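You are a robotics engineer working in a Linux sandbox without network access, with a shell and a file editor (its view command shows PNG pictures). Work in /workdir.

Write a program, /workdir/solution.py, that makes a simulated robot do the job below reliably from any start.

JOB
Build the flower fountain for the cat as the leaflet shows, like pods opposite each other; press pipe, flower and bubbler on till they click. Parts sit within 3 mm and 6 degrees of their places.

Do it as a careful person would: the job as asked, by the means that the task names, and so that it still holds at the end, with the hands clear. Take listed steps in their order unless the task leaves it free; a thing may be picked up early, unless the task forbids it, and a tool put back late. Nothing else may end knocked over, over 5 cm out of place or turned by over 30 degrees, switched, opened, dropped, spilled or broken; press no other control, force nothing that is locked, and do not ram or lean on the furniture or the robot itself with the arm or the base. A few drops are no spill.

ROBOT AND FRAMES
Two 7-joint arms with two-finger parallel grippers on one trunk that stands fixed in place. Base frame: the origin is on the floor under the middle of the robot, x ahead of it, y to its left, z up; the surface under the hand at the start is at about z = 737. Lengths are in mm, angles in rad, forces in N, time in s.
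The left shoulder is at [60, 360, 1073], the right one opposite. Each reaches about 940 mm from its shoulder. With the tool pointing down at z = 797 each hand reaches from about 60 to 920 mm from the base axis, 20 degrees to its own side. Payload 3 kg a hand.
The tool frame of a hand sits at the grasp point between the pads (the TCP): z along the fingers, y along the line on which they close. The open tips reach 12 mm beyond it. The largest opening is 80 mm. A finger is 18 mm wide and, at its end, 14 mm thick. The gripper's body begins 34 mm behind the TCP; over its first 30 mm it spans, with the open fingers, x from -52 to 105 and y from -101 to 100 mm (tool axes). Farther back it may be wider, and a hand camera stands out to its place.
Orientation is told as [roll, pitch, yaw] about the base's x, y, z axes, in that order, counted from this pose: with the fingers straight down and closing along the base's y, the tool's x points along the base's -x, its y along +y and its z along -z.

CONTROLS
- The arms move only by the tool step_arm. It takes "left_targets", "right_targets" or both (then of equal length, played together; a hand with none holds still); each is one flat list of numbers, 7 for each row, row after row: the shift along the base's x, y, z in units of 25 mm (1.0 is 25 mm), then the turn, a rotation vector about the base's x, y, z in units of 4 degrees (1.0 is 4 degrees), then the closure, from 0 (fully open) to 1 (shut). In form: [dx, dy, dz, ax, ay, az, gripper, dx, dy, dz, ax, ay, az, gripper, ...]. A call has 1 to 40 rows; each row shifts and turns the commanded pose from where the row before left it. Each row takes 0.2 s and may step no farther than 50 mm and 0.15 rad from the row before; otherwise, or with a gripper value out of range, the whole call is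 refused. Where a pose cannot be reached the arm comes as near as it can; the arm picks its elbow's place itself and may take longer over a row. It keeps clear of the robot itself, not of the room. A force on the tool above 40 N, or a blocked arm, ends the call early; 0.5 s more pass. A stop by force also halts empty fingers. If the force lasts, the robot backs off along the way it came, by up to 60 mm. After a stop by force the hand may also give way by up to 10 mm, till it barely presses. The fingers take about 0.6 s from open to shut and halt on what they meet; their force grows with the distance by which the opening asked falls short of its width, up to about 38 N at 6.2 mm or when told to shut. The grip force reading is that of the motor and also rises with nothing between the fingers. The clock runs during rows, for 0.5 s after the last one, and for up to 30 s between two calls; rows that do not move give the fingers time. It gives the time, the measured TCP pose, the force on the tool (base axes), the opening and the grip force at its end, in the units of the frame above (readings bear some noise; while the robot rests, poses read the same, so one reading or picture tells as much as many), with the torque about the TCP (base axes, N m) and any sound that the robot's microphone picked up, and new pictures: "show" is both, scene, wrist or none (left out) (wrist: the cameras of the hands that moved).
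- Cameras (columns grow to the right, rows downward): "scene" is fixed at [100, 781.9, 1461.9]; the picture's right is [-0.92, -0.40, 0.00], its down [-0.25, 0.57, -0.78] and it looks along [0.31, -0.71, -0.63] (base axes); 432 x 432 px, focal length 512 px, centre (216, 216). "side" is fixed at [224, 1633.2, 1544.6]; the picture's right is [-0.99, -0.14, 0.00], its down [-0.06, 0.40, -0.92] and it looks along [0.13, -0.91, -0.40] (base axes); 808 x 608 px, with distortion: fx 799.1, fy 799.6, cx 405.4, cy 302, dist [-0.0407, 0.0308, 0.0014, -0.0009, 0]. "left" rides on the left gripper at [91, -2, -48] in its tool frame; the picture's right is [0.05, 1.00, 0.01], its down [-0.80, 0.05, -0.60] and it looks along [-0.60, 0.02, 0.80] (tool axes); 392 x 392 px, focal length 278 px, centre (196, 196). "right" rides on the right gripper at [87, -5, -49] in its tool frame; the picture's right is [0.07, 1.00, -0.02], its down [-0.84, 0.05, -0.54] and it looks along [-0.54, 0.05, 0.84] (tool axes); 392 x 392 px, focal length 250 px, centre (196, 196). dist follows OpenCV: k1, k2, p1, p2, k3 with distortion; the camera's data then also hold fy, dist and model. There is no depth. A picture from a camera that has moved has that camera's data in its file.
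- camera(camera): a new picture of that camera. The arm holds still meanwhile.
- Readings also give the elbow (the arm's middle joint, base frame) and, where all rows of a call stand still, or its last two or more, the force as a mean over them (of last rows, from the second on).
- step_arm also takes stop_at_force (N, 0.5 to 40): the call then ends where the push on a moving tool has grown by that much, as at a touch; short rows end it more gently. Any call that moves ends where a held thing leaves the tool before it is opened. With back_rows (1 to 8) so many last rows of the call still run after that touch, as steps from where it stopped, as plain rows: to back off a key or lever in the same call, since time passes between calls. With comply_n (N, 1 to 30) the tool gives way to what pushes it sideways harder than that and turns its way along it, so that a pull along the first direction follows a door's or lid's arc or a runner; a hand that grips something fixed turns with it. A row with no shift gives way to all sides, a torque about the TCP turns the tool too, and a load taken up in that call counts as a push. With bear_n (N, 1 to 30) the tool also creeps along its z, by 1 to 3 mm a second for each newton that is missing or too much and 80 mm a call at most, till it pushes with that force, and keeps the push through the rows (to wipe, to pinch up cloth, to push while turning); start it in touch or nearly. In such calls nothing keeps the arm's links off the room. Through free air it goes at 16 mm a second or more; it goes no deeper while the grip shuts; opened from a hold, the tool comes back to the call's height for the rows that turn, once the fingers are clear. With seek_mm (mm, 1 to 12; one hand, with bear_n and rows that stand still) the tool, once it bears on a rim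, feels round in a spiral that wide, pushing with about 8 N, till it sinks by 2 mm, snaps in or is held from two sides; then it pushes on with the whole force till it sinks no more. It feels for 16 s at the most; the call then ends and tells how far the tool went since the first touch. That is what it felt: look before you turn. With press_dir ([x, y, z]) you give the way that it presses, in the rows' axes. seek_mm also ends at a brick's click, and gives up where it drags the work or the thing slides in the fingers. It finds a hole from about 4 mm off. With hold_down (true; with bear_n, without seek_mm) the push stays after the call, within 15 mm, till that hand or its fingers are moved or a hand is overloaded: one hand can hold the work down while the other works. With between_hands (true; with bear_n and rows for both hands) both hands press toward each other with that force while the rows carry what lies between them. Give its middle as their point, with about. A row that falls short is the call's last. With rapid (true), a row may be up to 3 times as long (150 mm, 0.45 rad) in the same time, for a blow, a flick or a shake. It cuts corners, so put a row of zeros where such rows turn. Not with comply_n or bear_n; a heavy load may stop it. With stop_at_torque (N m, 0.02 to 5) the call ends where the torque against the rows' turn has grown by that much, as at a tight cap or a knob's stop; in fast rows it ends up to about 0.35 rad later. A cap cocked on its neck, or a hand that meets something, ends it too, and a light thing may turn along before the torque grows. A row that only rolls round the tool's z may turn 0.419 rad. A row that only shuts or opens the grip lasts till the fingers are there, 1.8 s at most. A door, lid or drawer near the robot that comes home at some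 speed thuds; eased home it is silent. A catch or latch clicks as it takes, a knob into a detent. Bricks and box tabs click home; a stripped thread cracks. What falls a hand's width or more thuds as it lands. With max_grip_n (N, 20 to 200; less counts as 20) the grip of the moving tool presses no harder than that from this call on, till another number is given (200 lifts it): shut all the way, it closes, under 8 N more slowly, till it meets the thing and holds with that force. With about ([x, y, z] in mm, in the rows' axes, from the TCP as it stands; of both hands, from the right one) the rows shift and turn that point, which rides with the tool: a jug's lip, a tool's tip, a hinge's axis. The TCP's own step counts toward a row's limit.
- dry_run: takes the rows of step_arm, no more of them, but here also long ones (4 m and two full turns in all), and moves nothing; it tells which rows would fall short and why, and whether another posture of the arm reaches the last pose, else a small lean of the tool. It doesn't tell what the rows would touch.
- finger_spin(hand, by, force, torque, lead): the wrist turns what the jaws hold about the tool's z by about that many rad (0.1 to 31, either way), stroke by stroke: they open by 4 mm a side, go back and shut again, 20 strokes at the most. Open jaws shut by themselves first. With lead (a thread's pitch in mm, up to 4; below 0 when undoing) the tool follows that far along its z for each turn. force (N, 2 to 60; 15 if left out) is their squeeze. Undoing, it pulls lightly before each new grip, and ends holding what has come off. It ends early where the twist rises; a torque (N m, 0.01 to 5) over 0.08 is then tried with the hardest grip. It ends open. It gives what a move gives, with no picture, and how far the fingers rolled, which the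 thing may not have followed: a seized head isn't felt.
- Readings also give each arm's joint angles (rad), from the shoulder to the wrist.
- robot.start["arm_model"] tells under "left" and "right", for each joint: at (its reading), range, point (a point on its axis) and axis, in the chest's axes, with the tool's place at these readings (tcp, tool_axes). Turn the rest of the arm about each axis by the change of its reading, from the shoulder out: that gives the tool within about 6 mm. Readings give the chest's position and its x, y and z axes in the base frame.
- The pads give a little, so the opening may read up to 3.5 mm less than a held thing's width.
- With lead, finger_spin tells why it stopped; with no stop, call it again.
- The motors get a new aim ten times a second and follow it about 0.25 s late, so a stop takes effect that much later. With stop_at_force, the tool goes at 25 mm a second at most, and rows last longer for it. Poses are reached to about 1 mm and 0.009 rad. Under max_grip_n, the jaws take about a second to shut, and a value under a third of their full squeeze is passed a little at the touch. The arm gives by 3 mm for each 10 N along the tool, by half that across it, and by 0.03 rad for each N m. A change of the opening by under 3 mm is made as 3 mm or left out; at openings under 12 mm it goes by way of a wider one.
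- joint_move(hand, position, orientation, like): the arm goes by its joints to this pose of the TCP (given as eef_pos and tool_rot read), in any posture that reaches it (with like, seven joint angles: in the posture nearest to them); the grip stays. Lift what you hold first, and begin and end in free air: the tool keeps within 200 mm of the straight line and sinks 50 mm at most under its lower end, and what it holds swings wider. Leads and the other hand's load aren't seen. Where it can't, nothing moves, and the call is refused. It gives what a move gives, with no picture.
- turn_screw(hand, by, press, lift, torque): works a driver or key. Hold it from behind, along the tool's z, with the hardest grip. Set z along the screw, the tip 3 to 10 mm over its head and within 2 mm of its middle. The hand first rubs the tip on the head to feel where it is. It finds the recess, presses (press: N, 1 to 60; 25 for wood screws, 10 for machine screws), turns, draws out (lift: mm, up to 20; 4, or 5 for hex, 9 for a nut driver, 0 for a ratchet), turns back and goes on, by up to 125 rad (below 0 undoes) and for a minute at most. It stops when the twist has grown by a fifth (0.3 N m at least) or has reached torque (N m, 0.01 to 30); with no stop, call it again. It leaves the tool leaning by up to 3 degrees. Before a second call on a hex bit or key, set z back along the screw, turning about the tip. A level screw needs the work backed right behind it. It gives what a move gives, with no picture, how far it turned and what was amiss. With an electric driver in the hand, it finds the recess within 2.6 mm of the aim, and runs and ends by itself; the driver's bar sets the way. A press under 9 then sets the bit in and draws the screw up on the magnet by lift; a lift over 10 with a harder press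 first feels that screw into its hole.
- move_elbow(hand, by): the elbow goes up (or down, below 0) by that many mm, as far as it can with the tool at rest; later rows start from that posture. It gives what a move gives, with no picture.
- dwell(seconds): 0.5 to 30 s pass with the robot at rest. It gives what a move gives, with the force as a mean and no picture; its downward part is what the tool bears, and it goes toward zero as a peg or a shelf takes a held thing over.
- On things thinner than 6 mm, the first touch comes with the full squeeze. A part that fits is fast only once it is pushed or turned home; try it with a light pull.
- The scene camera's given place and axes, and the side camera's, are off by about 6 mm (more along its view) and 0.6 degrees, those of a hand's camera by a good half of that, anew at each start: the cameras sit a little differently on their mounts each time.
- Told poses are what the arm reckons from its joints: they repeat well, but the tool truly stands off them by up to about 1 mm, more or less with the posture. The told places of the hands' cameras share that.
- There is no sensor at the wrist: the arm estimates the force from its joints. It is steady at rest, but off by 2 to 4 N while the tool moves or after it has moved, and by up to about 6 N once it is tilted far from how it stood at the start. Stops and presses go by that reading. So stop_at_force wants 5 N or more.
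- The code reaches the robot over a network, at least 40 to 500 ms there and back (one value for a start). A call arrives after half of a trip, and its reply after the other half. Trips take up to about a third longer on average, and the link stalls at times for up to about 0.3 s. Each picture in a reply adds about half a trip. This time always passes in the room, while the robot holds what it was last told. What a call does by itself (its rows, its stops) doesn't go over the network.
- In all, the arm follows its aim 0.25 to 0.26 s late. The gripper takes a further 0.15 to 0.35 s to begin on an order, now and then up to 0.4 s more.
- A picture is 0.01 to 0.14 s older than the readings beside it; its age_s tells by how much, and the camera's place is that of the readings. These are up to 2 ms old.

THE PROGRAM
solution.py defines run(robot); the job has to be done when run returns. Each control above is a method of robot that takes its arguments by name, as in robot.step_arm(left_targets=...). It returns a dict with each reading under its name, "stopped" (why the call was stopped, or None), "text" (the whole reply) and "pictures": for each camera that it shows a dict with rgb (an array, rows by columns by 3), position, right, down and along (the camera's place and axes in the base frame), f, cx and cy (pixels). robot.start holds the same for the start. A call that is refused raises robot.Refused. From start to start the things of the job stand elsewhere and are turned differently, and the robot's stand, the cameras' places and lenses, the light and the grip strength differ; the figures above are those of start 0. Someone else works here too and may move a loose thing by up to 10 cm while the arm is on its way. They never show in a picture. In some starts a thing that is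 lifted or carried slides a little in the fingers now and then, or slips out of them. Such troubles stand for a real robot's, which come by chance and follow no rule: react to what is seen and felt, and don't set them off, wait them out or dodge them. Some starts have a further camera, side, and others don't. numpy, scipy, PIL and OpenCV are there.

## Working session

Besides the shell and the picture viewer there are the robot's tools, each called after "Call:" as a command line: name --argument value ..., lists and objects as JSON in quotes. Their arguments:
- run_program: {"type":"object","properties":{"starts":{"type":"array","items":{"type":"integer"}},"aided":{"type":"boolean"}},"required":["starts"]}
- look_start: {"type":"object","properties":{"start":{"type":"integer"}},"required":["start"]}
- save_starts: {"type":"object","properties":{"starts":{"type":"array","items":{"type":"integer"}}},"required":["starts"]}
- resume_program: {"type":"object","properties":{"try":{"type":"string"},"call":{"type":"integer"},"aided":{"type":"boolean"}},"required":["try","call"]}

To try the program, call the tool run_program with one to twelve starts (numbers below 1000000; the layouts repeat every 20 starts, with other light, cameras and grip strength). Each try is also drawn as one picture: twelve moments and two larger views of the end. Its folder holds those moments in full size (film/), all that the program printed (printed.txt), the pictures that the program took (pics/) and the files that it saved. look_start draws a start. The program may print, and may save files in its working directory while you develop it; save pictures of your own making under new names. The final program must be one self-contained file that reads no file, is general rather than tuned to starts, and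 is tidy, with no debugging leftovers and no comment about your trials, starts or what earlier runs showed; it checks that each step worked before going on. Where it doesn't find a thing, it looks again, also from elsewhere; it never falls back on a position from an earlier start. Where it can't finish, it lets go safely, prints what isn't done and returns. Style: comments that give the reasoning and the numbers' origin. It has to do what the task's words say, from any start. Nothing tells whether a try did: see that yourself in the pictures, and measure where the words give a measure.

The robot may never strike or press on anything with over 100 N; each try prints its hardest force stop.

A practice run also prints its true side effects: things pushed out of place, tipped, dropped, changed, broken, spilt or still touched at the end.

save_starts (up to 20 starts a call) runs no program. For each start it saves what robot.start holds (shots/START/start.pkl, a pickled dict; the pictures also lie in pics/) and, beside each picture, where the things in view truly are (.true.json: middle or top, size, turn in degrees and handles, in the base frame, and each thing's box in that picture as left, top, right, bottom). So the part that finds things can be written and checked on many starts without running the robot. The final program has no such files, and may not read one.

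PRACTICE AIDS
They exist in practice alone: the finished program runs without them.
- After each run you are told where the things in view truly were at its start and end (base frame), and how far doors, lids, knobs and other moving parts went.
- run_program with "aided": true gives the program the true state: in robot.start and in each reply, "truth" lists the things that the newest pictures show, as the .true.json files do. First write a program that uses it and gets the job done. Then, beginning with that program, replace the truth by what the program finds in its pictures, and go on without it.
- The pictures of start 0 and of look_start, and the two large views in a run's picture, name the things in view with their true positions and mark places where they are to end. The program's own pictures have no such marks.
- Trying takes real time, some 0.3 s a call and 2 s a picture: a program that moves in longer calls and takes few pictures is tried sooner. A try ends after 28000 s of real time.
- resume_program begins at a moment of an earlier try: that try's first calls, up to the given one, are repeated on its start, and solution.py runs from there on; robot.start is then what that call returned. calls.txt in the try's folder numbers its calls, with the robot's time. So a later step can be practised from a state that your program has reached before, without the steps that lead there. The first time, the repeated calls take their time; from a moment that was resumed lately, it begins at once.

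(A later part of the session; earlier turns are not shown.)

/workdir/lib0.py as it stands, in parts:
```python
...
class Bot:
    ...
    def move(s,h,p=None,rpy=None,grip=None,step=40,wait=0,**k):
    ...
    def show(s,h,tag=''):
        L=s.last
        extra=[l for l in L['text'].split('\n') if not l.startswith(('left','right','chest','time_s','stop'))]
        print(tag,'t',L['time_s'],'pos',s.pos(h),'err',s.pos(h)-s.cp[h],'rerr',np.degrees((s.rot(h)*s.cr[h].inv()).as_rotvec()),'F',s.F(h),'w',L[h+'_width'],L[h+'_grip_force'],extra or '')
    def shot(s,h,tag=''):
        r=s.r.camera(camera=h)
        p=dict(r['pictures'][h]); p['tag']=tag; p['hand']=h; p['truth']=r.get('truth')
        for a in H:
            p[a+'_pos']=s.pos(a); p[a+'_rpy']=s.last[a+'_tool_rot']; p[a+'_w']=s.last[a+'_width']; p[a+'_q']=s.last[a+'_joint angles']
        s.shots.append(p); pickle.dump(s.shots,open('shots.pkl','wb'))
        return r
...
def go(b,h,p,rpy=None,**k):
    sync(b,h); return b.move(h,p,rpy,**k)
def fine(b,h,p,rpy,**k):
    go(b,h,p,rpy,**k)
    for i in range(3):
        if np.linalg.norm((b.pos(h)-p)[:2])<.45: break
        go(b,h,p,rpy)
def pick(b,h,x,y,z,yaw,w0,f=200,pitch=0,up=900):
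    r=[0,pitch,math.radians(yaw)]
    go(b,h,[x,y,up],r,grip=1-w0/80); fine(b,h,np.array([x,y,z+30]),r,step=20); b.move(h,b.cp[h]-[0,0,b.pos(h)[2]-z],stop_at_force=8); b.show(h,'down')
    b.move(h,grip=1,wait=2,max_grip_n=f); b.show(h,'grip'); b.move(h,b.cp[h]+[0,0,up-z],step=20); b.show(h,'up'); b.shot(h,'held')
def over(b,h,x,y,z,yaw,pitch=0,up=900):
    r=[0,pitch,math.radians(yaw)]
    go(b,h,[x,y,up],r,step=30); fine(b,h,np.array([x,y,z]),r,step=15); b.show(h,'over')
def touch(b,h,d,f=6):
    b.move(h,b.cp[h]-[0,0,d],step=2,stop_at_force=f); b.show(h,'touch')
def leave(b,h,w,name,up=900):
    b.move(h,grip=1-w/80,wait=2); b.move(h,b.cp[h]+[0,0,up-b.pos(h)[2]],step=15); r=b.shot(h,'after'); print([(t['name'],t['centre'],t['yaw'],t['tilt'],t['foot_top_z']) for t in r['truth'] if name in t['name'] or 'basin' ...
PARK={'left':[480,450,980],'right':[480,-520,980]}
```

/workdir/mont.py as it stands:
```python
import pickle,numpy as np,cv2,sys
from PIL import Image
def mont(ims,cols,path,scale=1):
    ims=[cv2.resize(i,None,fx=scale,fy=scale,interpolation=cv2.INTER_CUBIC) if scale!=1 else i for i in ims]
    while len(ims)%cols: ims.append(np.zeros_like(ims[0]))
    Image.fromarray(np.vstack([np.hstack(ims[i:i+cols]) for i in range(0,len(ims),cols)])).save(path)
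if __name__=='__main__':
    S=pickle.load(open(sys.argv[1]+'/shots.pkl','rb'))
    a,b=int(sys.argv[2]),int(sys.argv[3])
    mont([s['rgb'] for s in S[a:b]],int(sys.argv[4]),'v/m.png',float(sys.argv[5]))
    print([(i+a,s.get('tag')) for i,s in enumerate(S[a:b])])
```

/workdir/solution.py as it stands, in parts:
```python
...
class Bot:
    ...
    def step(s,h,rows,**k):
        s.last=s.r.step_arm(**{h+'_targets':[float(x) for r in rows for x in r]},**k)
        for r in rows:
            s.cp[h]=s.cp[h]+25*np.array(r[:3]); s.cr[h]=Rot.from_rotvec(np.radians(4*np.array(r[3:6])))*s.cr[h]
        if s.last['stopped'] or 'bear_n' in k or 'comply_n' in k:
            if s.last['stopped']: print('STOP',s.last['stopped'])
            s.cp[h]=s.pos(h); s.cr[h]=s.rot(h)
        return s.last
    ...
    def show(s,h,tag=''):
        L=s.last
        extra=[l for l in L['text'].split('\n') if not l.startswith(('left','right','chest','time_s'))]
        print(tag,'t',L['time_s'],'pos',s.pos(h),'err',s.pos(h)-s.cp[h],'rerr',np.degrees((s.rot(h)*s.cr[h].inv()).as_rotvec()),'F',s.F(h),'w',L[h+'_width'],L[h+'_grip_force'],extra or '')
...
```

Call:
run_program --starts '[0]' --aided true

```text
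start 0: the program ran to its end; ended at 130 s after 75 calls; force stops 0; side effects: none; picture: runs/007_start0/film.png
truly, at the start (base frame, mm): fountain pump middle [569.0, 82.0, 758.0], turned -14.0 degrees; pump foam block middle [385.0, 265.0, 751.0], turned 128.0 degrees; pump foam block middle [577.0, -257.0, 751.0], turned -4.0 degrees; filter carrier middle [665.0, -385.0, 754.0], turned 170.0 degrees; charcoal pod middle [448.0, 143.0, 748.0], turned 103.0 degrees; resin pod middle [392.0, -147.0, 748.0], turned 72.0 degrees; charcoal pod middle [519.0, -245.0, 748.0], turned 61.0 degrees; resin pod middle [368.0, 13.0, 748.0], turned 113.0 degrees; drinking dish middle [648.0, 243.0, 752.0], turned 75.0 degrees; leaf collar middle [380.0, 94.0, 745.0], turned -15.0 degrees; riser pipe middle [501.0, -427.0, 793.0], turned -88.0 degrees; flower spout middle [388.0, -421.0, 748.0], turned -15.0 degrees; spout bubbler middle [453.0, 432.0, 748.0], turned 175.0 degrees; fountain basin middle [536.0, -100.0, 763.0], turned -52.0 degrees; fountain leaflet middle [839.0, -81.0, 870.0], turned -101.0 degrees
truly, at the end (base frame, mm): fountain pump middle [536.0, -100.0, 764.0], turned -52.0 degrees; pump foam block middle [514.0, -71.0, 757.0], turned 127.0 degrees; pump foam block middle [558.0, -130.0, 757.0], turned -53.0 degrees; filter carrier middle [665.0, -385.0, 754.0], turned 170.0 degrees; charcoal pod middle [448.0, 143.0, 748.0], turned 103.0 degrees; resin pod middle [392.0, -147.0, 748.0], turned 72.0 degrees; charcoal pod middle [519.0, -245.0, 748.0], turned 61.0 degrees; resin pod middle [368.0, 13.0, 748.0], turned 113.0 degrees; drinking dish middle [648.0, 243.0, 752.0], turned 75.0 degrees; leaf collar middle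 [380.0, 94.0, 745.0], turned -15.0 degrees; riser pipe middle [536.0, -100.0, 821.0], turned -62.0 degrees; flower spout middle [388.0, -421.0, 748.0], turned -15.0 degrees; spout bubbler middle [453.0, 432.0, 748.0], turned 175.0 degrees; fountain basin middle [536.0, -100.0, 763.0], turned -52.0 degrees; fountain leaflet middle [839.0, -81.0, 870.0], turned -101.0 degrees
7  0.1 -0.2] rerr [ 0.    0.   -0.18] F [-0.2 -0.3  0.6] w 26.0 16.9 
over t 78.7 pos [ 557.9 -129.3  782.3] err [-0.3 -0.3  0.3] rerr [-0.07  0.09 -0.21] F [ 0.7 -0.4 -0.2] w 26.0 17.1 
STOP stopped in row 11 (right hand): the force on the tool changed by as much as was asked; the commanded pose now lies on the row's line, as far along as the tool got
touch t 81.8 pos [ 557.8 -129.5  766.4] err [0. 0. 0.] rerr [0. 0. 0.] F [ 0.9 -2.3  0.7] w 26.0 17.5 ["stopped in row 11 (right hand): the force on the tool changed by as much as was asked; the commanded pose now lies on the row's line, as far along as the tool got"]
[('pump foam block', [514.0, -71.0, 757.0], 127.0, 0, [743.0, 771.0]), ('pump foam block', [558.0, -130.0, 757.0], -53.0, 0, [743.0, 771.0]), ('fountain basin', [536.0, -100.0, 763.0], -52.0, 0, [737.0, 789.0])]
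down t 92.0 pos [ 500.6 -426.8  823. ] err [ 0.   0.5 -0.7] rerr [-0.52 -0.17 -0.29] F [ 0.5 -1.2 -0.9] w 46.0 0.1 
grip t 93.9 pos [ 500.4 -426.8  822.9] err [-0.2  0.5 -0.8] rerr [-0.52 -0.17 -0.29] F [ 0.5 -1.1 -0.9] w 16.0 37.9 
up t 95.6 pos [ 500.6 -426.8  919.6] err [ 0.   0.5 -1.1] rerr [-0.52 -0.11 -0.29] F [ 0.6 -2.3 -0.8] w 16.0 38.2 
 t 104.2 pos [ 499.7   -0.8 1000.2] err [-0.3 -0.8  0.2] rerr [-0.23 -0.12 -0.09] F [1.8 0.1 1.3] w 45.9 0.1 
over t 113.4 pos [535.9 -99.6 869.6] err [ 0.1  0.2 -0.4] rerr [0.  0.  0.1] F [ 0.8 -0.9  0. ] w 16.0 38.1 
STOP stopped in row 11 (right hand): the force on the tool changed by as much as was asked; the commanded pose now lies on the row's line, as far along as the tool got
touch t 116.7 pos [536.  -99.6 852.3] err [0. 0. 0.] rerr [0. 0. 0.] F [ 0.1 -0.5  1. ] w 16.0 38.7 ["stopped in row 11 (right hand): the force on the tool changed by as much as was asked; the commanded pose now lies on the row's line, as far along as the tool got"]
bear10 t 118.4 pos [536.5 -99.2 852.2] err [0. 0. 0.] rerr [0. 0. 0.] F [-0.1 -1.1  8.5] w 16.0 37.4 
bear15 t 120.1 pos [536.8 -99.  852. ] err [0. 0. 0.] rerr [0. 0. 0.] F [-1.5 -2.  14.5] w 16.0 37.3 
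bear20 t 121.8 pos [536.7 -98.9 850.9] err [0. 0. 0.] rerr [0. 0. 0.] F [-2.3 -3.5 18.8] w 16.0 38.0 ['heard: snap']
bear25 t 123.4 pos [537.  -98.8 850.8] err [0. 0. 0.] rerr [0. 0. 0.] F [-3.5 -3.3 23.8] w 16.0 38.1 
bear30 t 125.1 pos [537.2 -98.4 850.9] err [0. 0. 0.] rerr [0. 0. 0.] F [-4.9 -4.2 30. ] w 16.0 38.3 
[('riser pipe', [536.0, -100.0, 821.0], -62.0, 0, [773.0, 869.0]), ('fountain basin', [536.0, -100.0, 763.0], -52.0, 0, [737.0, 789.0])]
```

```bash
cd /workdir; grep -v STOP runs/007_start0/printed.txt | head -15 | cut -c1-150; sed -i "s/('left','right','chest','time_s'))/('left','right','chest','time_s','stop'))/; s/print('STOP',s.last\['stopped'\])/print('STOP',s.last['stopped'][:75])/" lib0.py; python3 mont.py runs/007_start0 0 13 5 0.9
```

```text
down t 10.4 pos [569.3  82.7 761.7] err [-0.1  0.2  0.3] rerr [0.42 0.01 0.08] F [0.3 0.1 1.5] w 60.1 0.1 
grip t 12.1 pos [569.3  82.7 761.9] err [-0.1  0.2  0.5] rerr [ 0.39 -0.1   0.08] F [0.2 0.3 1.8] w 33.5 37.8 
up t 14.2 pos [570.   82.9 900.7] err [0.6 0.4 0.3] rerr [0.42 0.01 0.08] F [ 0.4 -0.6 -0.5] w 33.5 38.5 
over t 21.5 pos [536.  -99.  781.2] err [ 0.2  0.8 -0.8] rerr [ 0.04  0.32 -0.27] F [ 0.5 -0.3  0.7] w 33.5 37.6 
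touch t 24.5 pos [535.8 -99.4 767.9] err [0. 0. 0.] rerr [0. 0. 0.] F [ 0.1 -1.1  1. ] w 33.5 37.9 ["stopped in row 10 (left hand): the force on the t
[('fountain pump', [536.0, -99.0, 764.0], -53.0, 0, [743.0, 785.0]), ('fountain basin', [536.0, -100.0, 763.0], -52.0, 0, [737.0, 789.0])]
down t 37.6 pos [384.2 265.1 760. ] err [-0.8  0.1  0.2] rerr [ 0.21  0.01 -0.31] F [-0.2 -0.6  0.7] w 60.5 0.0 
grip t 40.7 pos [384.2 265.1 760.2] err [-0.8  0.1  0.4] rerr [ 0.14  0.11 -0.31] F [-0.1 -0.6  0.6] w 25.9 17.6 
up t 42.8 pos [384.2 265.7 900.1] err [-0.8  0.7  0.3] rerr [ 0.23  0.18 -0.31] F [ 1.3 -0.1  0.3] w 25.9 17.3 
over t 49.6 pos [513.3 -70.5 781.4] err [-0.1  0.1 -0.6] rerr [-0.14  0.18 -0.21] F [ 0.3 -0.8  1.6] w 25.9 17.1 
touch t 52.6 pos [512.5 -71.  766.1] err [0. 0. 0.] rerr [0. 0. 0.] F [ 0.7 -0.1  0.8] w 25.9 17.3 ["stopped in row 10 (left hand): the force on the t
[('pump foam block', [514.0, -71.0, 757.0], 127.0, 0, [743.0, 771.0]), ('pump foam block', [577.0, -257.0, 751.0], -4.0, 0, [737.0, 765.0]), ('fountai
down t 67.8 pos [ 576.8 -256.6  759.9] err [-0.2  0.4 -0.4] rerr [-0.11  0.01 -0.18] F [ 0.2 -0.9 -0.5] w 60.1 0.0 
grip t 70.9 pos [ 576.8 -256.5  760.2] err [-0.2  0.5 -0.1] rerr [-0.11  0.01 -0.07] F [ 0.1 -0.9 -0.5] w 26.0 17.1 
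up t 73.0 pos [ 576.3 -256.9  900.1] err [-0.7  0.1 -0.2] rerr [ 0.    0.   -0.18] F [-0.2 -0.3  0.6] w 26.0 16.9 
[(0, 'held'), (1, 'over'), (2, 'after'), (3, 'held'), (4, 'over'), (5, 'after'), (6, 'held'), (7, 'over'), (8, 'after'), (9, 'held'), (10, 'under'), (11, 'over'), (12, 'after')]
```

View /workdir/v/m.png

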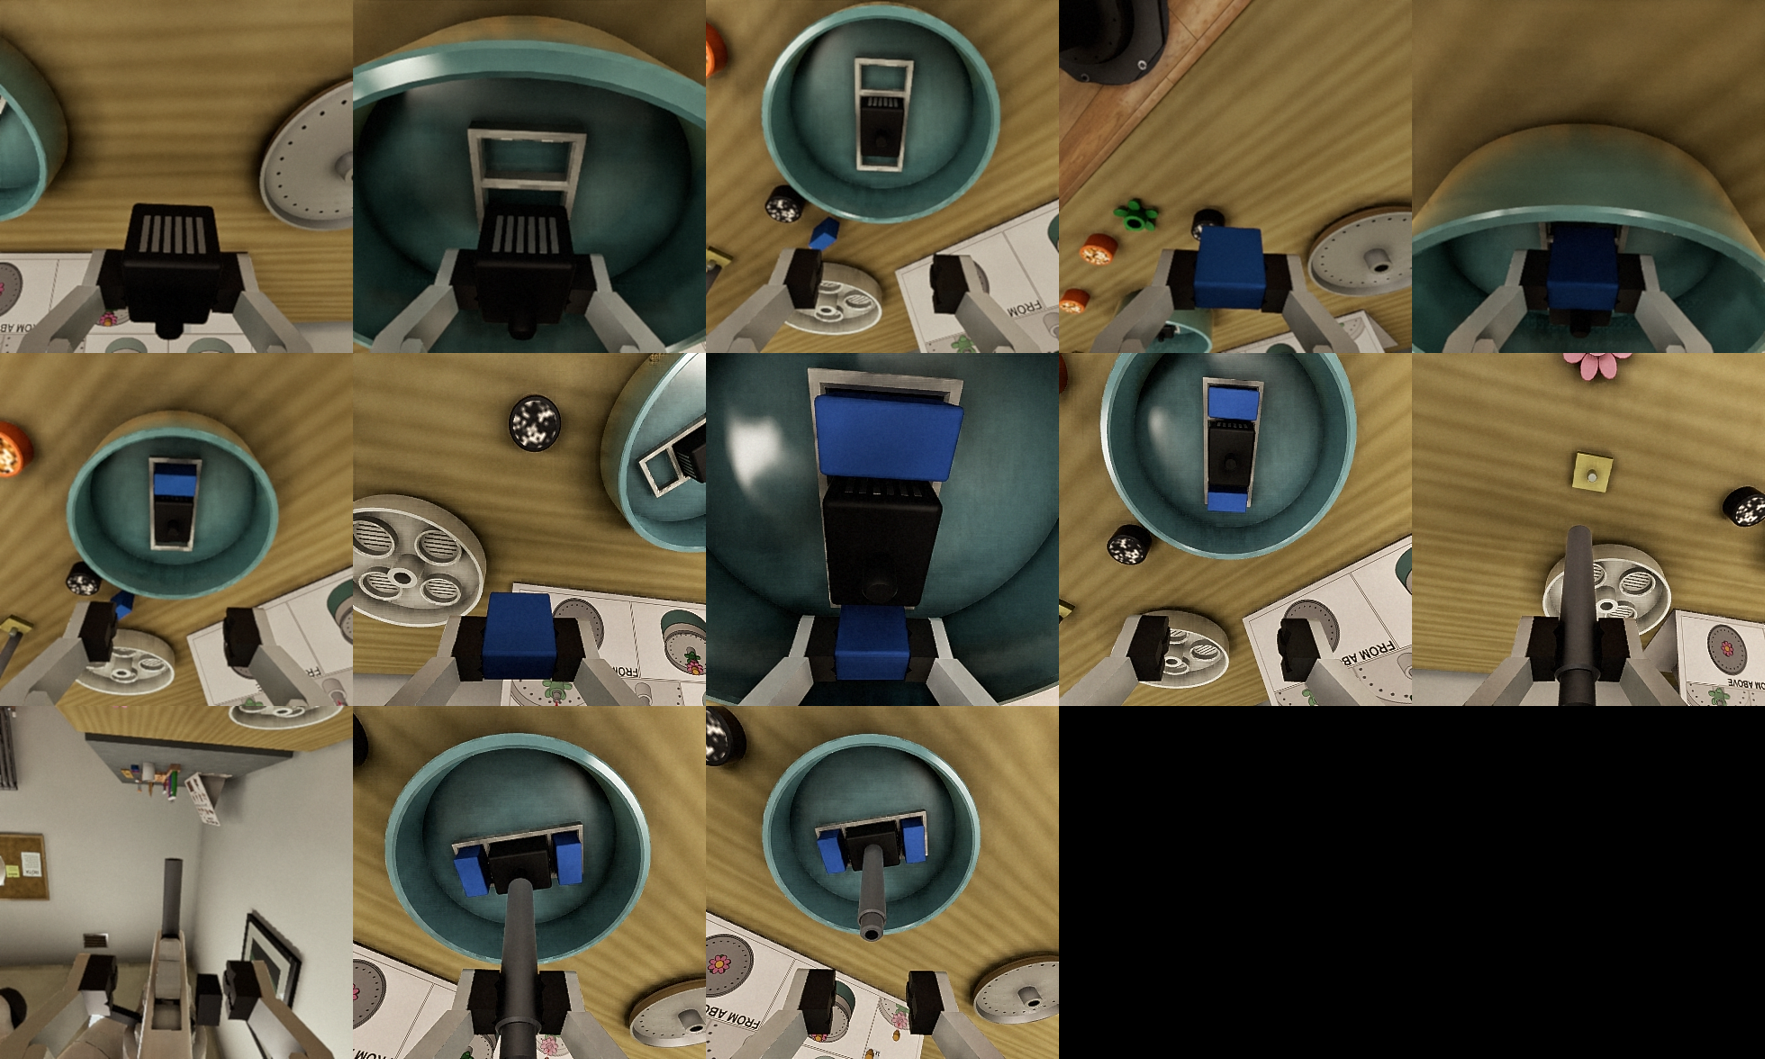

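```bash
cd /workdir; cat lib0.py > solution.py; cat >> solution.py <<'E'
def run(robot):
    b=Bot(robot); Z=737; bx,by,ba=536.0,-99.8,-52.5
    h='right'
    r=robot.dry_run(right_targets=[20,0,0,0,0,0,0, -20,0,0,0,0,0,0, 0,0,0,0,0,40,0]); print({k:v for k,v in r.items() if k!='truth'})
    r=robot.dry_run(right_targets=[1,0,0,0,0,0,0]); print({k:v for k,v in r.items() if k!='truth'})
    go(b,h,[600,-384,920],[0,0,1.5])
    t=math.radians(40)
    pick(b,h,665.1,-384.4,Z+28,169.5,44,pitch=t,up=920); print(b.last['right_joint angles'])
    over(b,h,bx,by,Z+132+28+6,127.7,pitch=t,up=920); b.shot(h,'over'); print(b.last['right_joint angles']); touch(b,h,60); touch(b,h,45); leave(b,h,44,'carrier',920)
    def cup(k): a=math.radians(ba+45+90*k); return bx+48*math.cos(a),by+48*math.sin(a),ba+45+90*k
    x,y,a=cup(0); pick(b,h,519,-245,Z+23,-45,56,up=920); over(b,h,x,y,Z+98,a,up=920); b.shot(h,'over'); touch(b,h,25); leave(b,h,48,'charcoal',920)
    x,y,a=cup(1); pick(b,h,392,-147,Z+23,20,56,up=920); over(b,h,x,y,Z+98,a,up=920); touch(b,h,25); leave(b,h,48,'resin',920)
    go(b,h,PARK[h],[0,0,0]); h='left'
    x,y,a=cup(-2); pick(b,h,448,143.3,Z+23,-60,56,up=920); over(b,h,x,y,Z+98,a,up=920); touch(b,h,25); leave(b,h,48,'charcoal',920)
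    x,y,a=cup(-1); pick(b,h,368,13,Z+23,-80,56,up=920); over(b,h,x,y,Z+98,a,up=920); touch(b,h,25); leave(b,h,48,'resin',920)
    pick(b,h,648.6,243.3,Z+26,-15,50,up=920); over(b,h,bx,by,Z+132+26+6,ba,up=920); b.shot(h,'over'); touch(b,h,70); leave(b,h,44,'dish',920)
E
sed -i 's/fine(b,h,np.array(\[x,y,z\]),r,step=15); b.show/go(b,h,[x,y,z+3],r,stop_at_force=7); fine(b,h,np.array([x,y,b.pos(h)[2]]),r); b.show/' lib0.py solution.py
```

```text
(no output)
```

Call:
resume_program --try "007_start0" --call 75 --aided true

```text
start 0: the program ran to its end; ended at 317 s after 97 calls; force stops 0; side effects: none; picture: runs/008_start0/film.png
truly, at the start (base frame, mm): fountain pump middle [569.0, 82.0, 758.0], turned -14.0 degrees; pump foam block middle [385.0, 265.0, 751.0], turned 128.0 degrees; pump foam block middle [577.0, -257.0, 751.0], turned -4.0 degrees; filter carrier middle [665.0, -385.0, 754.0], turned 170.0 degrees; charcoal pod middle [448.0, 143.0, 748.0], turned 103.0 degrees; resin pod middle [392.0, -147.0, 748.0], turned 72.0 degrees; charcoal pod middle [519.0, -245.0, 748.0], turned 61.0 degrees; resin pod middle [368.0, 13.0, 748.0], turned 113.0 degrees; drinking dish middle [648.0, 243.0, 752.0], turned 75.0 degrees; leaf collar middle [380.0, 94.0, 745.0], turned -15.0 degrees; riser pipe middle [501.0, -427.0, 793.0], turned -88.0 degrees; flower spout middle [388.0, -421.0, 748.0], turned -15.0 degrees; spout bubbler middle [453.0, 432.0, 748.0], turned 175.0 degrees; fountain basin middle [536.0, -100.0, 763.0], turned -52.0 degrees; fountain leaflet middle [839.0, -81.0, 870.0], turned -101.0 degrees
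truly, at the end (base frame, mm): fountain pump middle [536.0, -100.0, 764.0], turned -52.0 degrees; pump foam block middle [514.0, -71.0, 757.0], turned 127.0 degrees; pump foam block middle [558.0, -130.0, 757.0], turned -53.0 degrees; filter carrier middle [536.0, -100.0, 799.0], turned 128.0 degrees; charcoal pod middle [489.0, -94.0, 803.0], turned -24.0 degrees; resin pod middle [543.0, -52.0, 803.0], turned 135.0 degrees; charcoal pod middle [519.0, -245.0, 748.0], turned 61.0 degrees; resin pod middle [530.0, -149.0, 803.0], turned 95.0 degrees; drinking dish middle [536.0, -100.0, 824.0], turned 37.0 degrees; leaf collar middle [380.0, 94.0, 745.0], turned -15.0 degrees; riser pipe middle [536.0, -100.0, 821.0], turned -62.0 degrees; flower spout middle [388.0, -421.0, 748.0], turned -15.0 degrees; spout bubbler middle [453.0, 432.0, 748.0], turned 175.0 degrees; fountain basin middle [536.0, -100.0, 763.0], turned -52.0 degrees; fountain leaflet middle [839.0, -81.0, 870.0], turned -101.0 degrees
3.0], 135.0, 0, [792.0, 814.0]), ('resin pod', [368.0, 13.0, 748.0], 113.0, 0, [737.0, 759.0]), ('fountain basin', [536.0, -100.0, 763.0], -52.0, 0, [737.0, 789.0])]
down t 240.2 pos [447.9 142.5 759.5] err [-0.1 -0.8 -0.1] rerr [ 0.21 -0.14 -0.28] F [ 0.4 -0.3  0.6] w 55.9 0.1 
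grip t 241.9 pos [447.8 142.5 759.4] err [-0.2 -0.8 -0.2] rerr [ 0.21 -0.14 -0.39] F [ 0.5 -0.3  0.6] w 38.5 37.5 
up t 244.2 pos [446.9 142.4 919.8] err [-1.1 -0.9  0.2] rerr [ 0.21 -0.14 -0.33] F [ 1.1 -0.3  0.6] w 38.5 37.6 
over t 253.3 pos [488.2 -93.7 838.1] err [-0.21 -0.17 -0.3 ] rerr [ 0.5  -0.18 -0.21] F [ 0.3 -0.4  0.4] w 38.5 37.9 
touch t 256.6 pos [488.5 -94.2 814.7] err [ 0.09 -0.67  1.3 ] rerr [ 0.38 -0.17 -0.21] F [-0.2 -1.3  4.9] w 38.5 38.7 
[('charcoal pod', [489.0, -94.0, 803.0], -24.0, 0, [792.0, 814.0]), ('charcoal pod', [519.0, -245.0, 748.0], 61.0, 0, [737.0, 759.0]), ('fountain basin', [536.0, -100.0, 763.0], -52.0, 0, [737.0, 789.0])]
down t 268.4 pos [367.8  13.6 760.4] err [-0.2  0.6  0.3] rerr [0.   0.   0.13] F [0.2 0.9 0.1] w 55.5 0.0 
grip t 270.1 pos [367.9  13.6 760.5] err [-0.1  0.6  0.4] rerr [0.   0.   0.13] F [0.3 0.8 0.2] w 38.4 37.8 
up t 272.4 pos [367.2  13.7 920.4] err [-0.8  0.7  0.3] rerr [0.11 0.02 0.13] F [-0.2 -0.5  0.6] w 38.4 37.9 
over t 279.9 pos [ 529.8 -147.3  838.9] err [0.07 0.09 0.1 ] rerr [-0.16  0.14  0.27] F [ 0.3 -1.  -0.4] w 38.4 38.1 
touch t 283.2 pos [ 530.  -148.   815.3] err [ 0.27 -0.61  1.5 ] rerr [-0.16  0.14  0.27] F [-0.1 -1.2  4.3] w 38.4 37.3 
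[('resin pod', [543.0, -52.0, 803.0], 135.0, 0, [792.0, 814.0]), ('resin pod', [530.0, -149.0, 803.0], 95.0, 0, [792.0, 814.0]), ('fountain basin', [536.0, -100.0, 763.0], -52.0, 0, [737.0, 789.0])]
down t 294.4 pos [648.3 243.5 762.8] err [-0.3  0.2 -0.5] rerr [ 0.56  0.09 -0.18] F [-0.5 -1.5  0.4] w 48.4 0.1 
grip t 296.1 pos [648.2 243.4 762.8] err [-0.4  0.1 -0.5] rerr [ 0.45  0.12 -0.18] F [-0.2 -1.7  0.1] w 27.7 38.1 
up t 298.4 pos [648.4 243.6 919.8] err [-0.2  0.3 -0.5] rerr [ 0.56  0.09 -0.07] F [ 0.9 -0.1 -1.1] w 27.7 37.7 
over t 304.3 pos [ 535.9 -100.1  904.3] err [-0.1 -0.3 -0.6] rerr [ 0.32  0.24 -0.1 ] F [-0.3 -1.1 -0.7] w 27.7 38.0 
STOP stopped in row 35 (left hand): the force on the tool changed by as much as 
touch t 312.6 pos [ 535.9 -100.5  838.2] err [0. 0. 0.] rerr [0. 0. 0.] F [-0.6 -0.2  0.2] w 27.7 38.2 
[('drinking dish', [536.0, -100.0, 824.0], 37.0, 0, [809.0, 839.0]), ('fountain basin', [536.0, -100.0, 763.0], -52.0, 0, [737.0, 789.0])]
```

```bash
cd /workdir; head -26 runs/008_start0/printed.txt | cut -c1-700; python3 mont.py runs/008_start0 0 15 5 0.9; tail -1 runs/008_start0/calls.txt
```

```text
{'stopped': None, 'text': 'right hand would fall short: row 1, 2 (row 1: the arm is stretched; short by 213.0 mm and 0.0 rad; another posture of the arm reaches the last pose)', 'right hand would fall short': 'row 1, 2 (row 1: the arm is stretched; short by 213.0 mm and 0.0 rad; another posture of the arm reaches the last pose)', 'pictures': {}}
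{'stopped': None, 'text': 'every row is in reach', 'every row is in reach': '', 'pictures': {}}
down t 141.3 pos [ 665.2 -383.8  764.9] err [ 0.1  0.6 -0.2] rerr [-0.03 -0.16 -0.02] F [ 0.7  0.2 -0.4] w 43.9 0.0 
grip t 143.0 pos [ 665.1 -383.9  764.8] err [ 0.   0.5 -0.3] rerr [-0.12 -0.15 -0.09] F [ 1.1 -0.2 -0.5] w 29.6 38.1 
up t 145.3 pos [ 665.  -383.9  919.6] err [-0.1  0.5 -0.5] rerr [-0.02 -0.11 -0.08] F [ 0.6 -1.1 -2.4] w 29.6 37.8 
[-0.01, 0.353, -0.164, 2.077, -2.047, -0.035, -1.042]
over t 153.4 pos [ 535.2 -100.   905.9] err [-0.8 -0.2 -0.4] rerr [-0.36  0.11 -0.07] F [ 0.2  0.1 -2.8] w 29.6 37.6 
[0.541, 0.288, 0.134, 2.192, -0.967, 0.96, -0.859]
touch t 160.4 pos [ 535.5 -100.   846. ] err [-0.5 -0.2 -0.3] rerr [-0.36  0.11 -0.07] F [ 1.1 -1.7 -3.2] w 29.6 37.9 
STOP stopped in row 21 (right hand): the force on the tool changed by as much as
touch t 165.2 pos [536.2 -99.8 809.8] err [0. 0. 0.] rerr [0. 0. 0.] F [ 0.6 -1.5 -2.5] w 29.6 38.2 
[('filter carrier', [536.0, -100.0, 799.0], 128.0, 0, [782.0, 816.0]), ('fountain basin', [536.0, -100.0, 763.0], -52.0, 0, [737.0, 789.0])]
STOP stopped in row 1 (right hand): the force on the tool changed by as much as 
down t 178.2 pos [ 519.  -245.   781.9] err [0. 0. 0.] rerr [0. 0. 0.] F [ 0.5 -1.  -0.3] w 55.6 0.0 
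grip t 180.2 pos [ 519.1 -244.9  781.8] err [ 0.1  0.1 -0.1] rerr [-0.08  0.08 -0.  ] F [ 1.  -0.8 -0.3] w 0.0 23.2 
up t 182.6 pos [ 518.3 -244.9  941.4] err [-0.7  0.1 -0.5] rerr [-0.08  0.08 -0.  ] F [ 0.7 -0.9 -1.9] w 0.0 22.9 
over t 192.3 pos [ 582.7 -105.4  837.2] err [-0.89  0.67 -0.6 ] rerr [ 0.08 -0.3  -0.23] F [-0.4 -1.4 -0.7] w 0.0 23.5 
touch t 195.9 pos [ 583.1 -105.6  812.7] err [-0.49  0.47 -0.1 ] rerr [ 0.08 -0.3  -0.23] F [ 0.6  0.4 -0.4] w 0.0 23.2 
[('charcoal pod', [448.0, 143.0, 748.0], 103.0, 0, [737.0, 759.0]), ('charcoal pod', [519.0, -245.0, 748.0], 61.0, 0, [737.0, 759.0]), ('fountain basin', [536.0, -100.0, 763.0], -52.0, 0, [737.0, 789.0])]
down t 209.4 pos [ 391.7 -147.3  761.1] err [-0.3 -0.3  0.6] rerr [-0.25  0.34  0.11] F [ 1.4 -1.3 -0.1] w 56.3 0.1 
grip t 211.1 pos [ 391.7 -147.3  761.2] err [-0.3 -0.3  0.7] rerr [-0.21  0.23 -0.  ] F [ 1.5 -1.3 -0.1] w 38.5 37.8 
up t 213.4 pos [ 391.7 -147.1  920.6] err [-0.3 -0.1  0.1] rerr [-0.14  0.38 -0.  ] F [ 1.6 -0.8 -1.1] w 38.5 37.8 
over t 221.8 pos [542.1 -52.3 838.2] err [-0.17 -0.09  0.1 ] rerr [ 0.2  -0.2   0.01] F [0.2 0.8 0.2] w 38.5 37.8 
STOP stopped in row 13 (right hand): the force on the tool changed by as much as
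touch t 225.2 pos [542.3 -52.2 816.1] err [0. 0. 0.] rerr [0. 0. 0.] F [ 0.4 -1.8 -0.3] w 38.5 37.8 
[('resin pod', [543.0, -52.0, 803.0], 135.0, 0, [792.0, 814.0]), ('resin pod', [368.0, 13.0, 748.0], 113.0, 0, [737.0, 759.0]), ('fountain basin', [536.0, -100.0, 763.0], -52.0, 0, [737.0, 789.0])]
[(0, 'held'), (1, 'over'), (2, 'after'), (3, 'held'), (4, 'over'), (5, 'after'), (6, 'held'), (7, 'after'), (8, 'held'), (9, 'after'), (10, 'held'), (11, 'after'), (12, 'held'), (13, 'over'), (14, 'after')]
172 316.4 s camera
```

View /workdir/v/m.png

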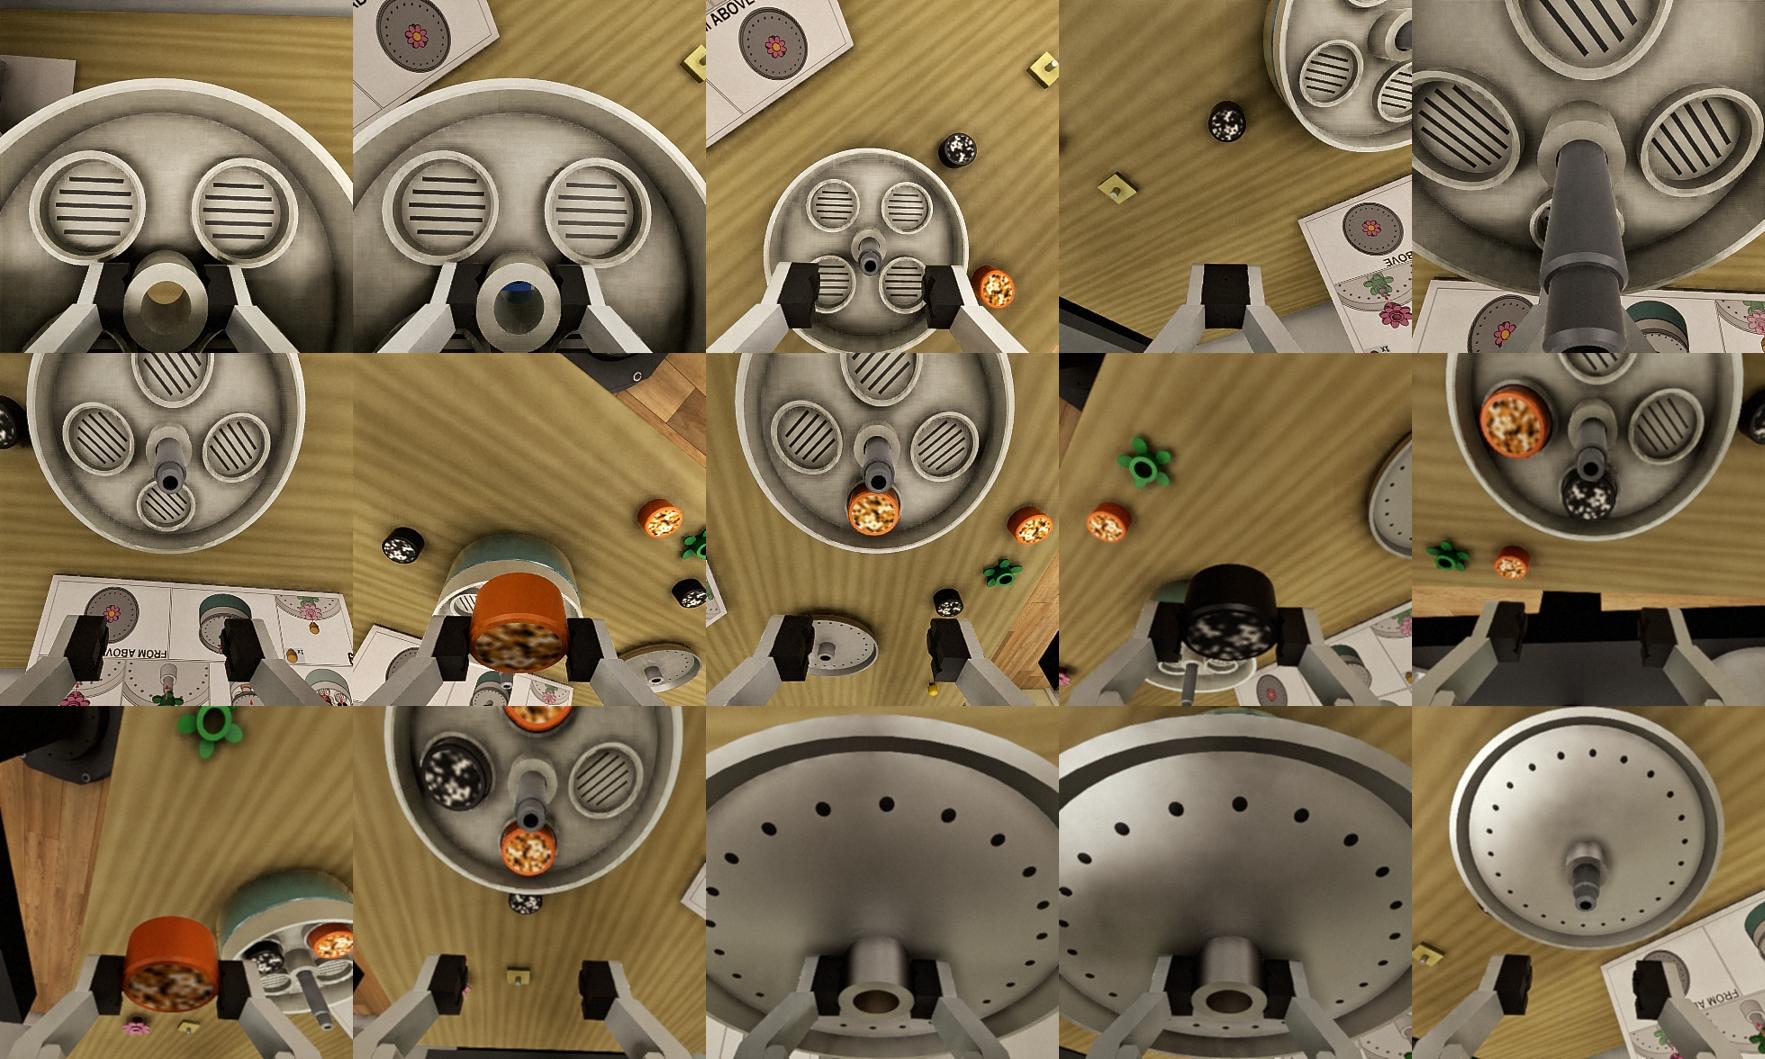

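```bash
cd /workdir
cat lib0.py > solution.py; cat >> solution.py <<'E'
def run(robot):
    b=Bot(robot); Z=737; bx,by,ba=536.0,-99.8,-52.5
    def side(h):
        o='left' if h=='right' else 'right'; s=1 if h=='left' else -1
        go(b,h,[520,s*130,1030],[0,0,s*math.pi/2*-1+math.pi*(1 if h=='right' else -1)*0])
        go(b,o,[520,-s*130,1000],[0,0,s*math.pi/2],grip=0); go(b,o,[520,0,985],[0,-1.4,s*math.pi/2]);go(b,o,[520,s*70,985],stop_at_force=8); b.shot(o,'under')
        go(b,o,[520,-s*130,1000],[0,0,s*math.pi/2]); go(b,o,PARK[o],[0,0,0])
    def probe(h,x,y,w,yaw):
        go(b,h,[x,y,920],[0,0,math.radians(yaw)],grip=1-w/80); fine(b,h,np.array([x,y,Z+50]),[0,0,math.radians(yaw)],step=15); touch(b,h,42); go(b,h,[x,y,Z+50])
    h='left'
    probe(h,377.5,95.3,36,-15)
    pick(b,h,377.5,95.3,Z+21,-15,40,up=920); side(h); over(b,h,bx,by,Z+132+21+6,ba,up=920); b.shot(h,'over'); touch(b,h,50); leave(b,h,40,'collar',920)
    go(b,h,PARK[h],[0,0,0]); h='right'
    probe(h,387.9,-420.3,34,-15)
    pick(b,h,387.9,-420.3,Z+18,-15,72,up=920); side(h); over(b,h,bx,by,Z+132+18+6,ba+45,up=920); b.shot(h,'over'); touch(b,h,30)
    for f in(10,15,20,25):
        b.move(h,wait=4,bear_n=f); b.show(h,f'bear{f}')
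    leave(b,h,72,'flower',930)
    go(b,h,PARK[h],[0,0,0]); h='left'
    pick(b,h,453.2,432,Z+20,0,40,up=930); side(h); over(b,h,bx,by,Z+146+20+6,ba,up=930); b.shot(h,'over'); touch(b,h,30)
    for f in(10,15,20,25):
        b.move(h,wait=4,bear_n=f); b.show(h,f'bear{f}')
    leave(b,h,40,'bubbler',940)
E
```

```text
(no output)
```

Call:
resume_program --try "008_start0" --call 172 --aided true

```text
start 0: the program ran to its end; ended at 496 s after 95 calls; force stops 0; side effects: none; picture: runs/009_start0/film.png
truly, at the start (base frame, mm): fountain pump middle [569.0, 82.0, 758.0], turned -14.0 degrees; pump foam block middle [385.0, 265.0, 751.0], turned 128.0 degrees; pump foam block middle [577.0, -257.0, 751.0], turned -4.0 degrees; filter carrier middle [665.0, -385.0, 754.0], turned 170.0 degrees; charcoal pod middle [448.0, 143.0, 748.0], turned 103.0 degrees; resin pod middle [392.0, -147.0, 748.0], turned 72.0 degrees; charcoal pod middle [519.0, -245.0, 748.0], turned 61.0 degrees; resin pod middle [368.0, 13.0, 748.0], turned 113.0 degrees; drinking dish middle [648.0, 243.0, 752.0], turned 75.0 degrees; leaf collar middle [380.0, 94.0, 745.0], turned -15.0 degrees; riser pipe middle [501.0, -427.0, 793.0], turned -88.0 degrees; flower spout middle [388.0, -421.0, 748.0], turned -15.0 degrees; spout bubbler middle [453.0, 432.0, 748.0], turned 175.0 degrees; fountain basin middle [536.0, -100.0, 763.0], turned -52.0 degrees; fountain leaflet middle [839.0, -81.0, 870.0], turned -101.0 degrees
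truly, at the end (base frame, mm): fountain pump middle [536.0, -100.0, 764.0], turned -52.0 degrees; pump foam block middle [514.0, -71.0, 757.0], turned 127.0 degrees; pump foam block middle [558.0, -130.0, 757.0], turned -53.0 degrees; filter carrier middle [536.0, -100.0, 799.0], turned 127.0 degrees; charcoal pod middle [489.0, -94.0, 803.0], turned -24.0 degrees; resin pod middle [542.0, -53.0, 803.0], turned 135.0 degrees; charcoal pod middle [519.0, -245.0, 748.0], turned 61.0 degrees; resin pod middle [530.0, -149.0, 803.0], turned 95.0 degrees; drinking dish middle [537.0, -100.0, 824.0], turned 38.0 degrees; leaf collar middle [538.0, -102.0, 847.0], turned -54.0 degrees; riser pipe middle [536.0, -100.0, 821.0], turned -62.0 degrees; flower spout middle [536.0, -100.0, 870.0], turned -7.0 degrees; spout bubbler middle [536.0, -100.0, 884.0], turned 122.0 degrees; fountain basin middle [536.0, -100.0, 763.0], turned -52.0 degrees; fountain leaflet middle [839.0, -81.0, 870.0], turned -101.0 degrees
387.1 pos [ 387.8 -421.1  769.8] err [0. 0. 0.] rerr [0. 0. 0.] F [ 0.3 -0.9  0.4] w 33.7 0.1 
down t 396.3 pos [ 388.3 -421.   754.2] err [ 0.4 -0.7 -0.2] rerr [-0.14  0.16 -0.41] F [ 1.4 -0.5 -1.1] w 71.8 0.1 
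grip t 398.5 pos [ 388.3 -421.   754.4] err [ 0.4 -0.7  0. ] rerr [-0.14  0.16 -0.41] F [ 1.3 -0.6 -1.1] w 53.6 37.9 
up t 401.0 pos [ 388.1 -420.9  918.7] err [ 0.2 -0.6 -0.7] rerr [-0.11  0.27 -0.41] F [ 1.1  0.5 -0.2] w 53.6 37.2 
over t 427.3 pos [536.  -99.8 896. ] err [0. 0. 0.] rerr [0.18 0.5  0.11] F [0.  0.  0.2] w 53.6 37.8 
STOP stopped in row 12 (right hand): the force on the tool changed by as much as
touch t 430.8 pos [536.7 -99.5 877.9] err [0. 0. 0.] rerr [0. 0. 0.] F [1.3 0.1 0.9] w 53.6 37.4 
bear10 t 432.5 pos [536.5 -99.6 877.5] err [0. 0. 0.] rerr [0. 0. 0.] F [ 1.1 -0.2 10.3] w 53.6 37.7 
bear15 t 434.2 pos [537.1 -99.5 876.5] err [0. 0. 0.] rerr [0. 0. 0.] F [-0.4 -2.1 13.7] w 53.6 37.4 ['heard: snap']
bear20 t 435.8 pos [537.2 -99.5 876.4] err [0. 0. 0.] rerr [0. 0. 0.] F [ 0.4 -3.  18.5] w 53.6 37.5 
bear25 t 437.5 pos [537.9 -99.3 876.1] err [0. 0. 0.] rerr [0. 0. 0.] F [-1.2 -2.7 24.6] w 53.6 36.9 
[('flower spout', [536.0, -100.0, 870.0], -7.0, 0, [859.0, 881.0]), ('fountain basin', [536.0, -100.0, 763.0], -52.0, 0, [737.0, 789.0])]
down t 453.1 pos [453.2 431.9 757. ] err [ 0.  -0.1 -0.5] rerr [-0.11  0.29  0.  ] F [ 0.6 -2.   0.6] w 40.0 0.1 
grip t 454.9 pos [453.1 431.9 757.1] err [-0.1 -0.1 -0.4] rerr [-0.11  0.29  0.  ] F [ 0.6 -1.9  0.7] w 19.5 38.2 
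up t 457.4 pos [453.5 432.2 930.2] err [ 0.3  0.2 -0.3] rerr [-0.11  0.29  0.  ] F [-0.3 -1.8 -0.3] w 19.4 38.0 
over t 481.9 pos [536.  -99.7 912.3] err [0.  0.1 0.2] rerr [-0.29 -0.   -0.38] F [-0.2 -0.2  0.2] w 19.4 37.8 
STOP stopped in row 12 (left hand): the force on the tool changed by as much as 
touch t 485.3 pos [536.6 -99.9 894.6] err [0. 0. 0.] rerr [0. 0. 0.] F [-1.1 -0.6  1.1] w 19.4 38.4 
bear10 t 487.0 pos [ 537.2 -100.2  894.5] err [0. 0. 0.] rerr [0. 0. 0.] F [-1.9  1.4 10.6] w 19.4 37.9 
bear15 t 488.7 pos [ 537.3 -100.3  894.3] err [0. 0. 0.] rerr [0. 0. 0.] F [-1.9  0.4 15.8] w 19.4 38.2 
bear20 t 490.4 pos [ 537.1 -100.7  893. ] err [0. 0. 0.] rerr [0. 0. 0.] F [-2.   2.2 20.5] w 19.5 38.2 ['heard: snap']
bear25 t 492.1 pos [ 537.8 -101.4  893.3] err [0. 0. 0.] rerr [0. 0. 0.] F [-3.3  3.1 24. ] w 19.5 38.1 
[('spout bubbler', [536.0, -100.0, 884.0], 122.0, 0, [873.0, 895.0]), ('fountain basin', [536.0, -100.0, 763.0], -52.0, 0, [737.0, 789.0])]
```

```bash
cd /workdir; head -11 runs/009_start0/printed.txt | cut -c1-170; python3 mont.py runs/009_start0 0 12 4 1.1
```

```text
STOP stopped in row 18 (left hand): the force on the tool changed by as much as 
touch t 325.9 pos [377.6  95.1 757.8] err [0. 0. 0.] rerr [0. 0. 0.] F [ 0.4 -0.6  3.3] w 35.8 0.1 
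down t 335.1 pos [377.2  95.6 757.6] err [-0.3  0.3 -0.4] rerr [-0.    0.    0.22] F [-1.1 -1.3  0.9] w 39.6 0.1 
grip t 336.8 pos [377.1  95.5 757.6] err [-0.4  0.2 -0.4] rerr [-0.    0.    0.22] F [-1.  -1.   0.7] w 24.1 37.8 
up t 339.3 pos [376.8  95.5 919.8] err [-0.7  0.2 -0.2] rerr [0.03 0.11 0.22] F [-0.5  0.4  0.1] w 24.1 38.3 
over t 366.2 pos [535.9 -99.6 898.3] err [-0.1  0.2 -0.2] rerr [ 0.1  -0.14 -0.21] F [-0.1 -1.6  0.5] w 24.1 37.6 
STOP stopped in row 13 (left hand): the force on the tool changed by as much as 
touch t 369.9 pos [536.1 -99.9 877.6] err [0. 0. 0.] rerr [0. 0. 0.] F [0.3 0.2 1. ] w 24.1 37.6 
[('leaf collar', [538.0, -102.0, 847.0], -53.0, 0, [839.0, 856.0]), ('fountain basin', [536.0, -100.0, 763.0], -52.0, 0, [737.0, 789.0])]
STOP stopped in row 10 (right hand): the force on the tool changed by as much as
touch t 387.1 pos [ 387.8 -421.1  769.8] err [0. 0. 0.] rerr [0. 0. 0.] F [ 0.3 -0.9  0.4] w 33.7 0.1 
[(0, 'held'), (1, 'under'), (2, 'over'), (3, 'after'), (4, 'held'), (5, 'under'), (6, 'over'), (7, 'after'), (8, 'held'), (9, 'under'), (10, 'over'), (11, 'after')]
```

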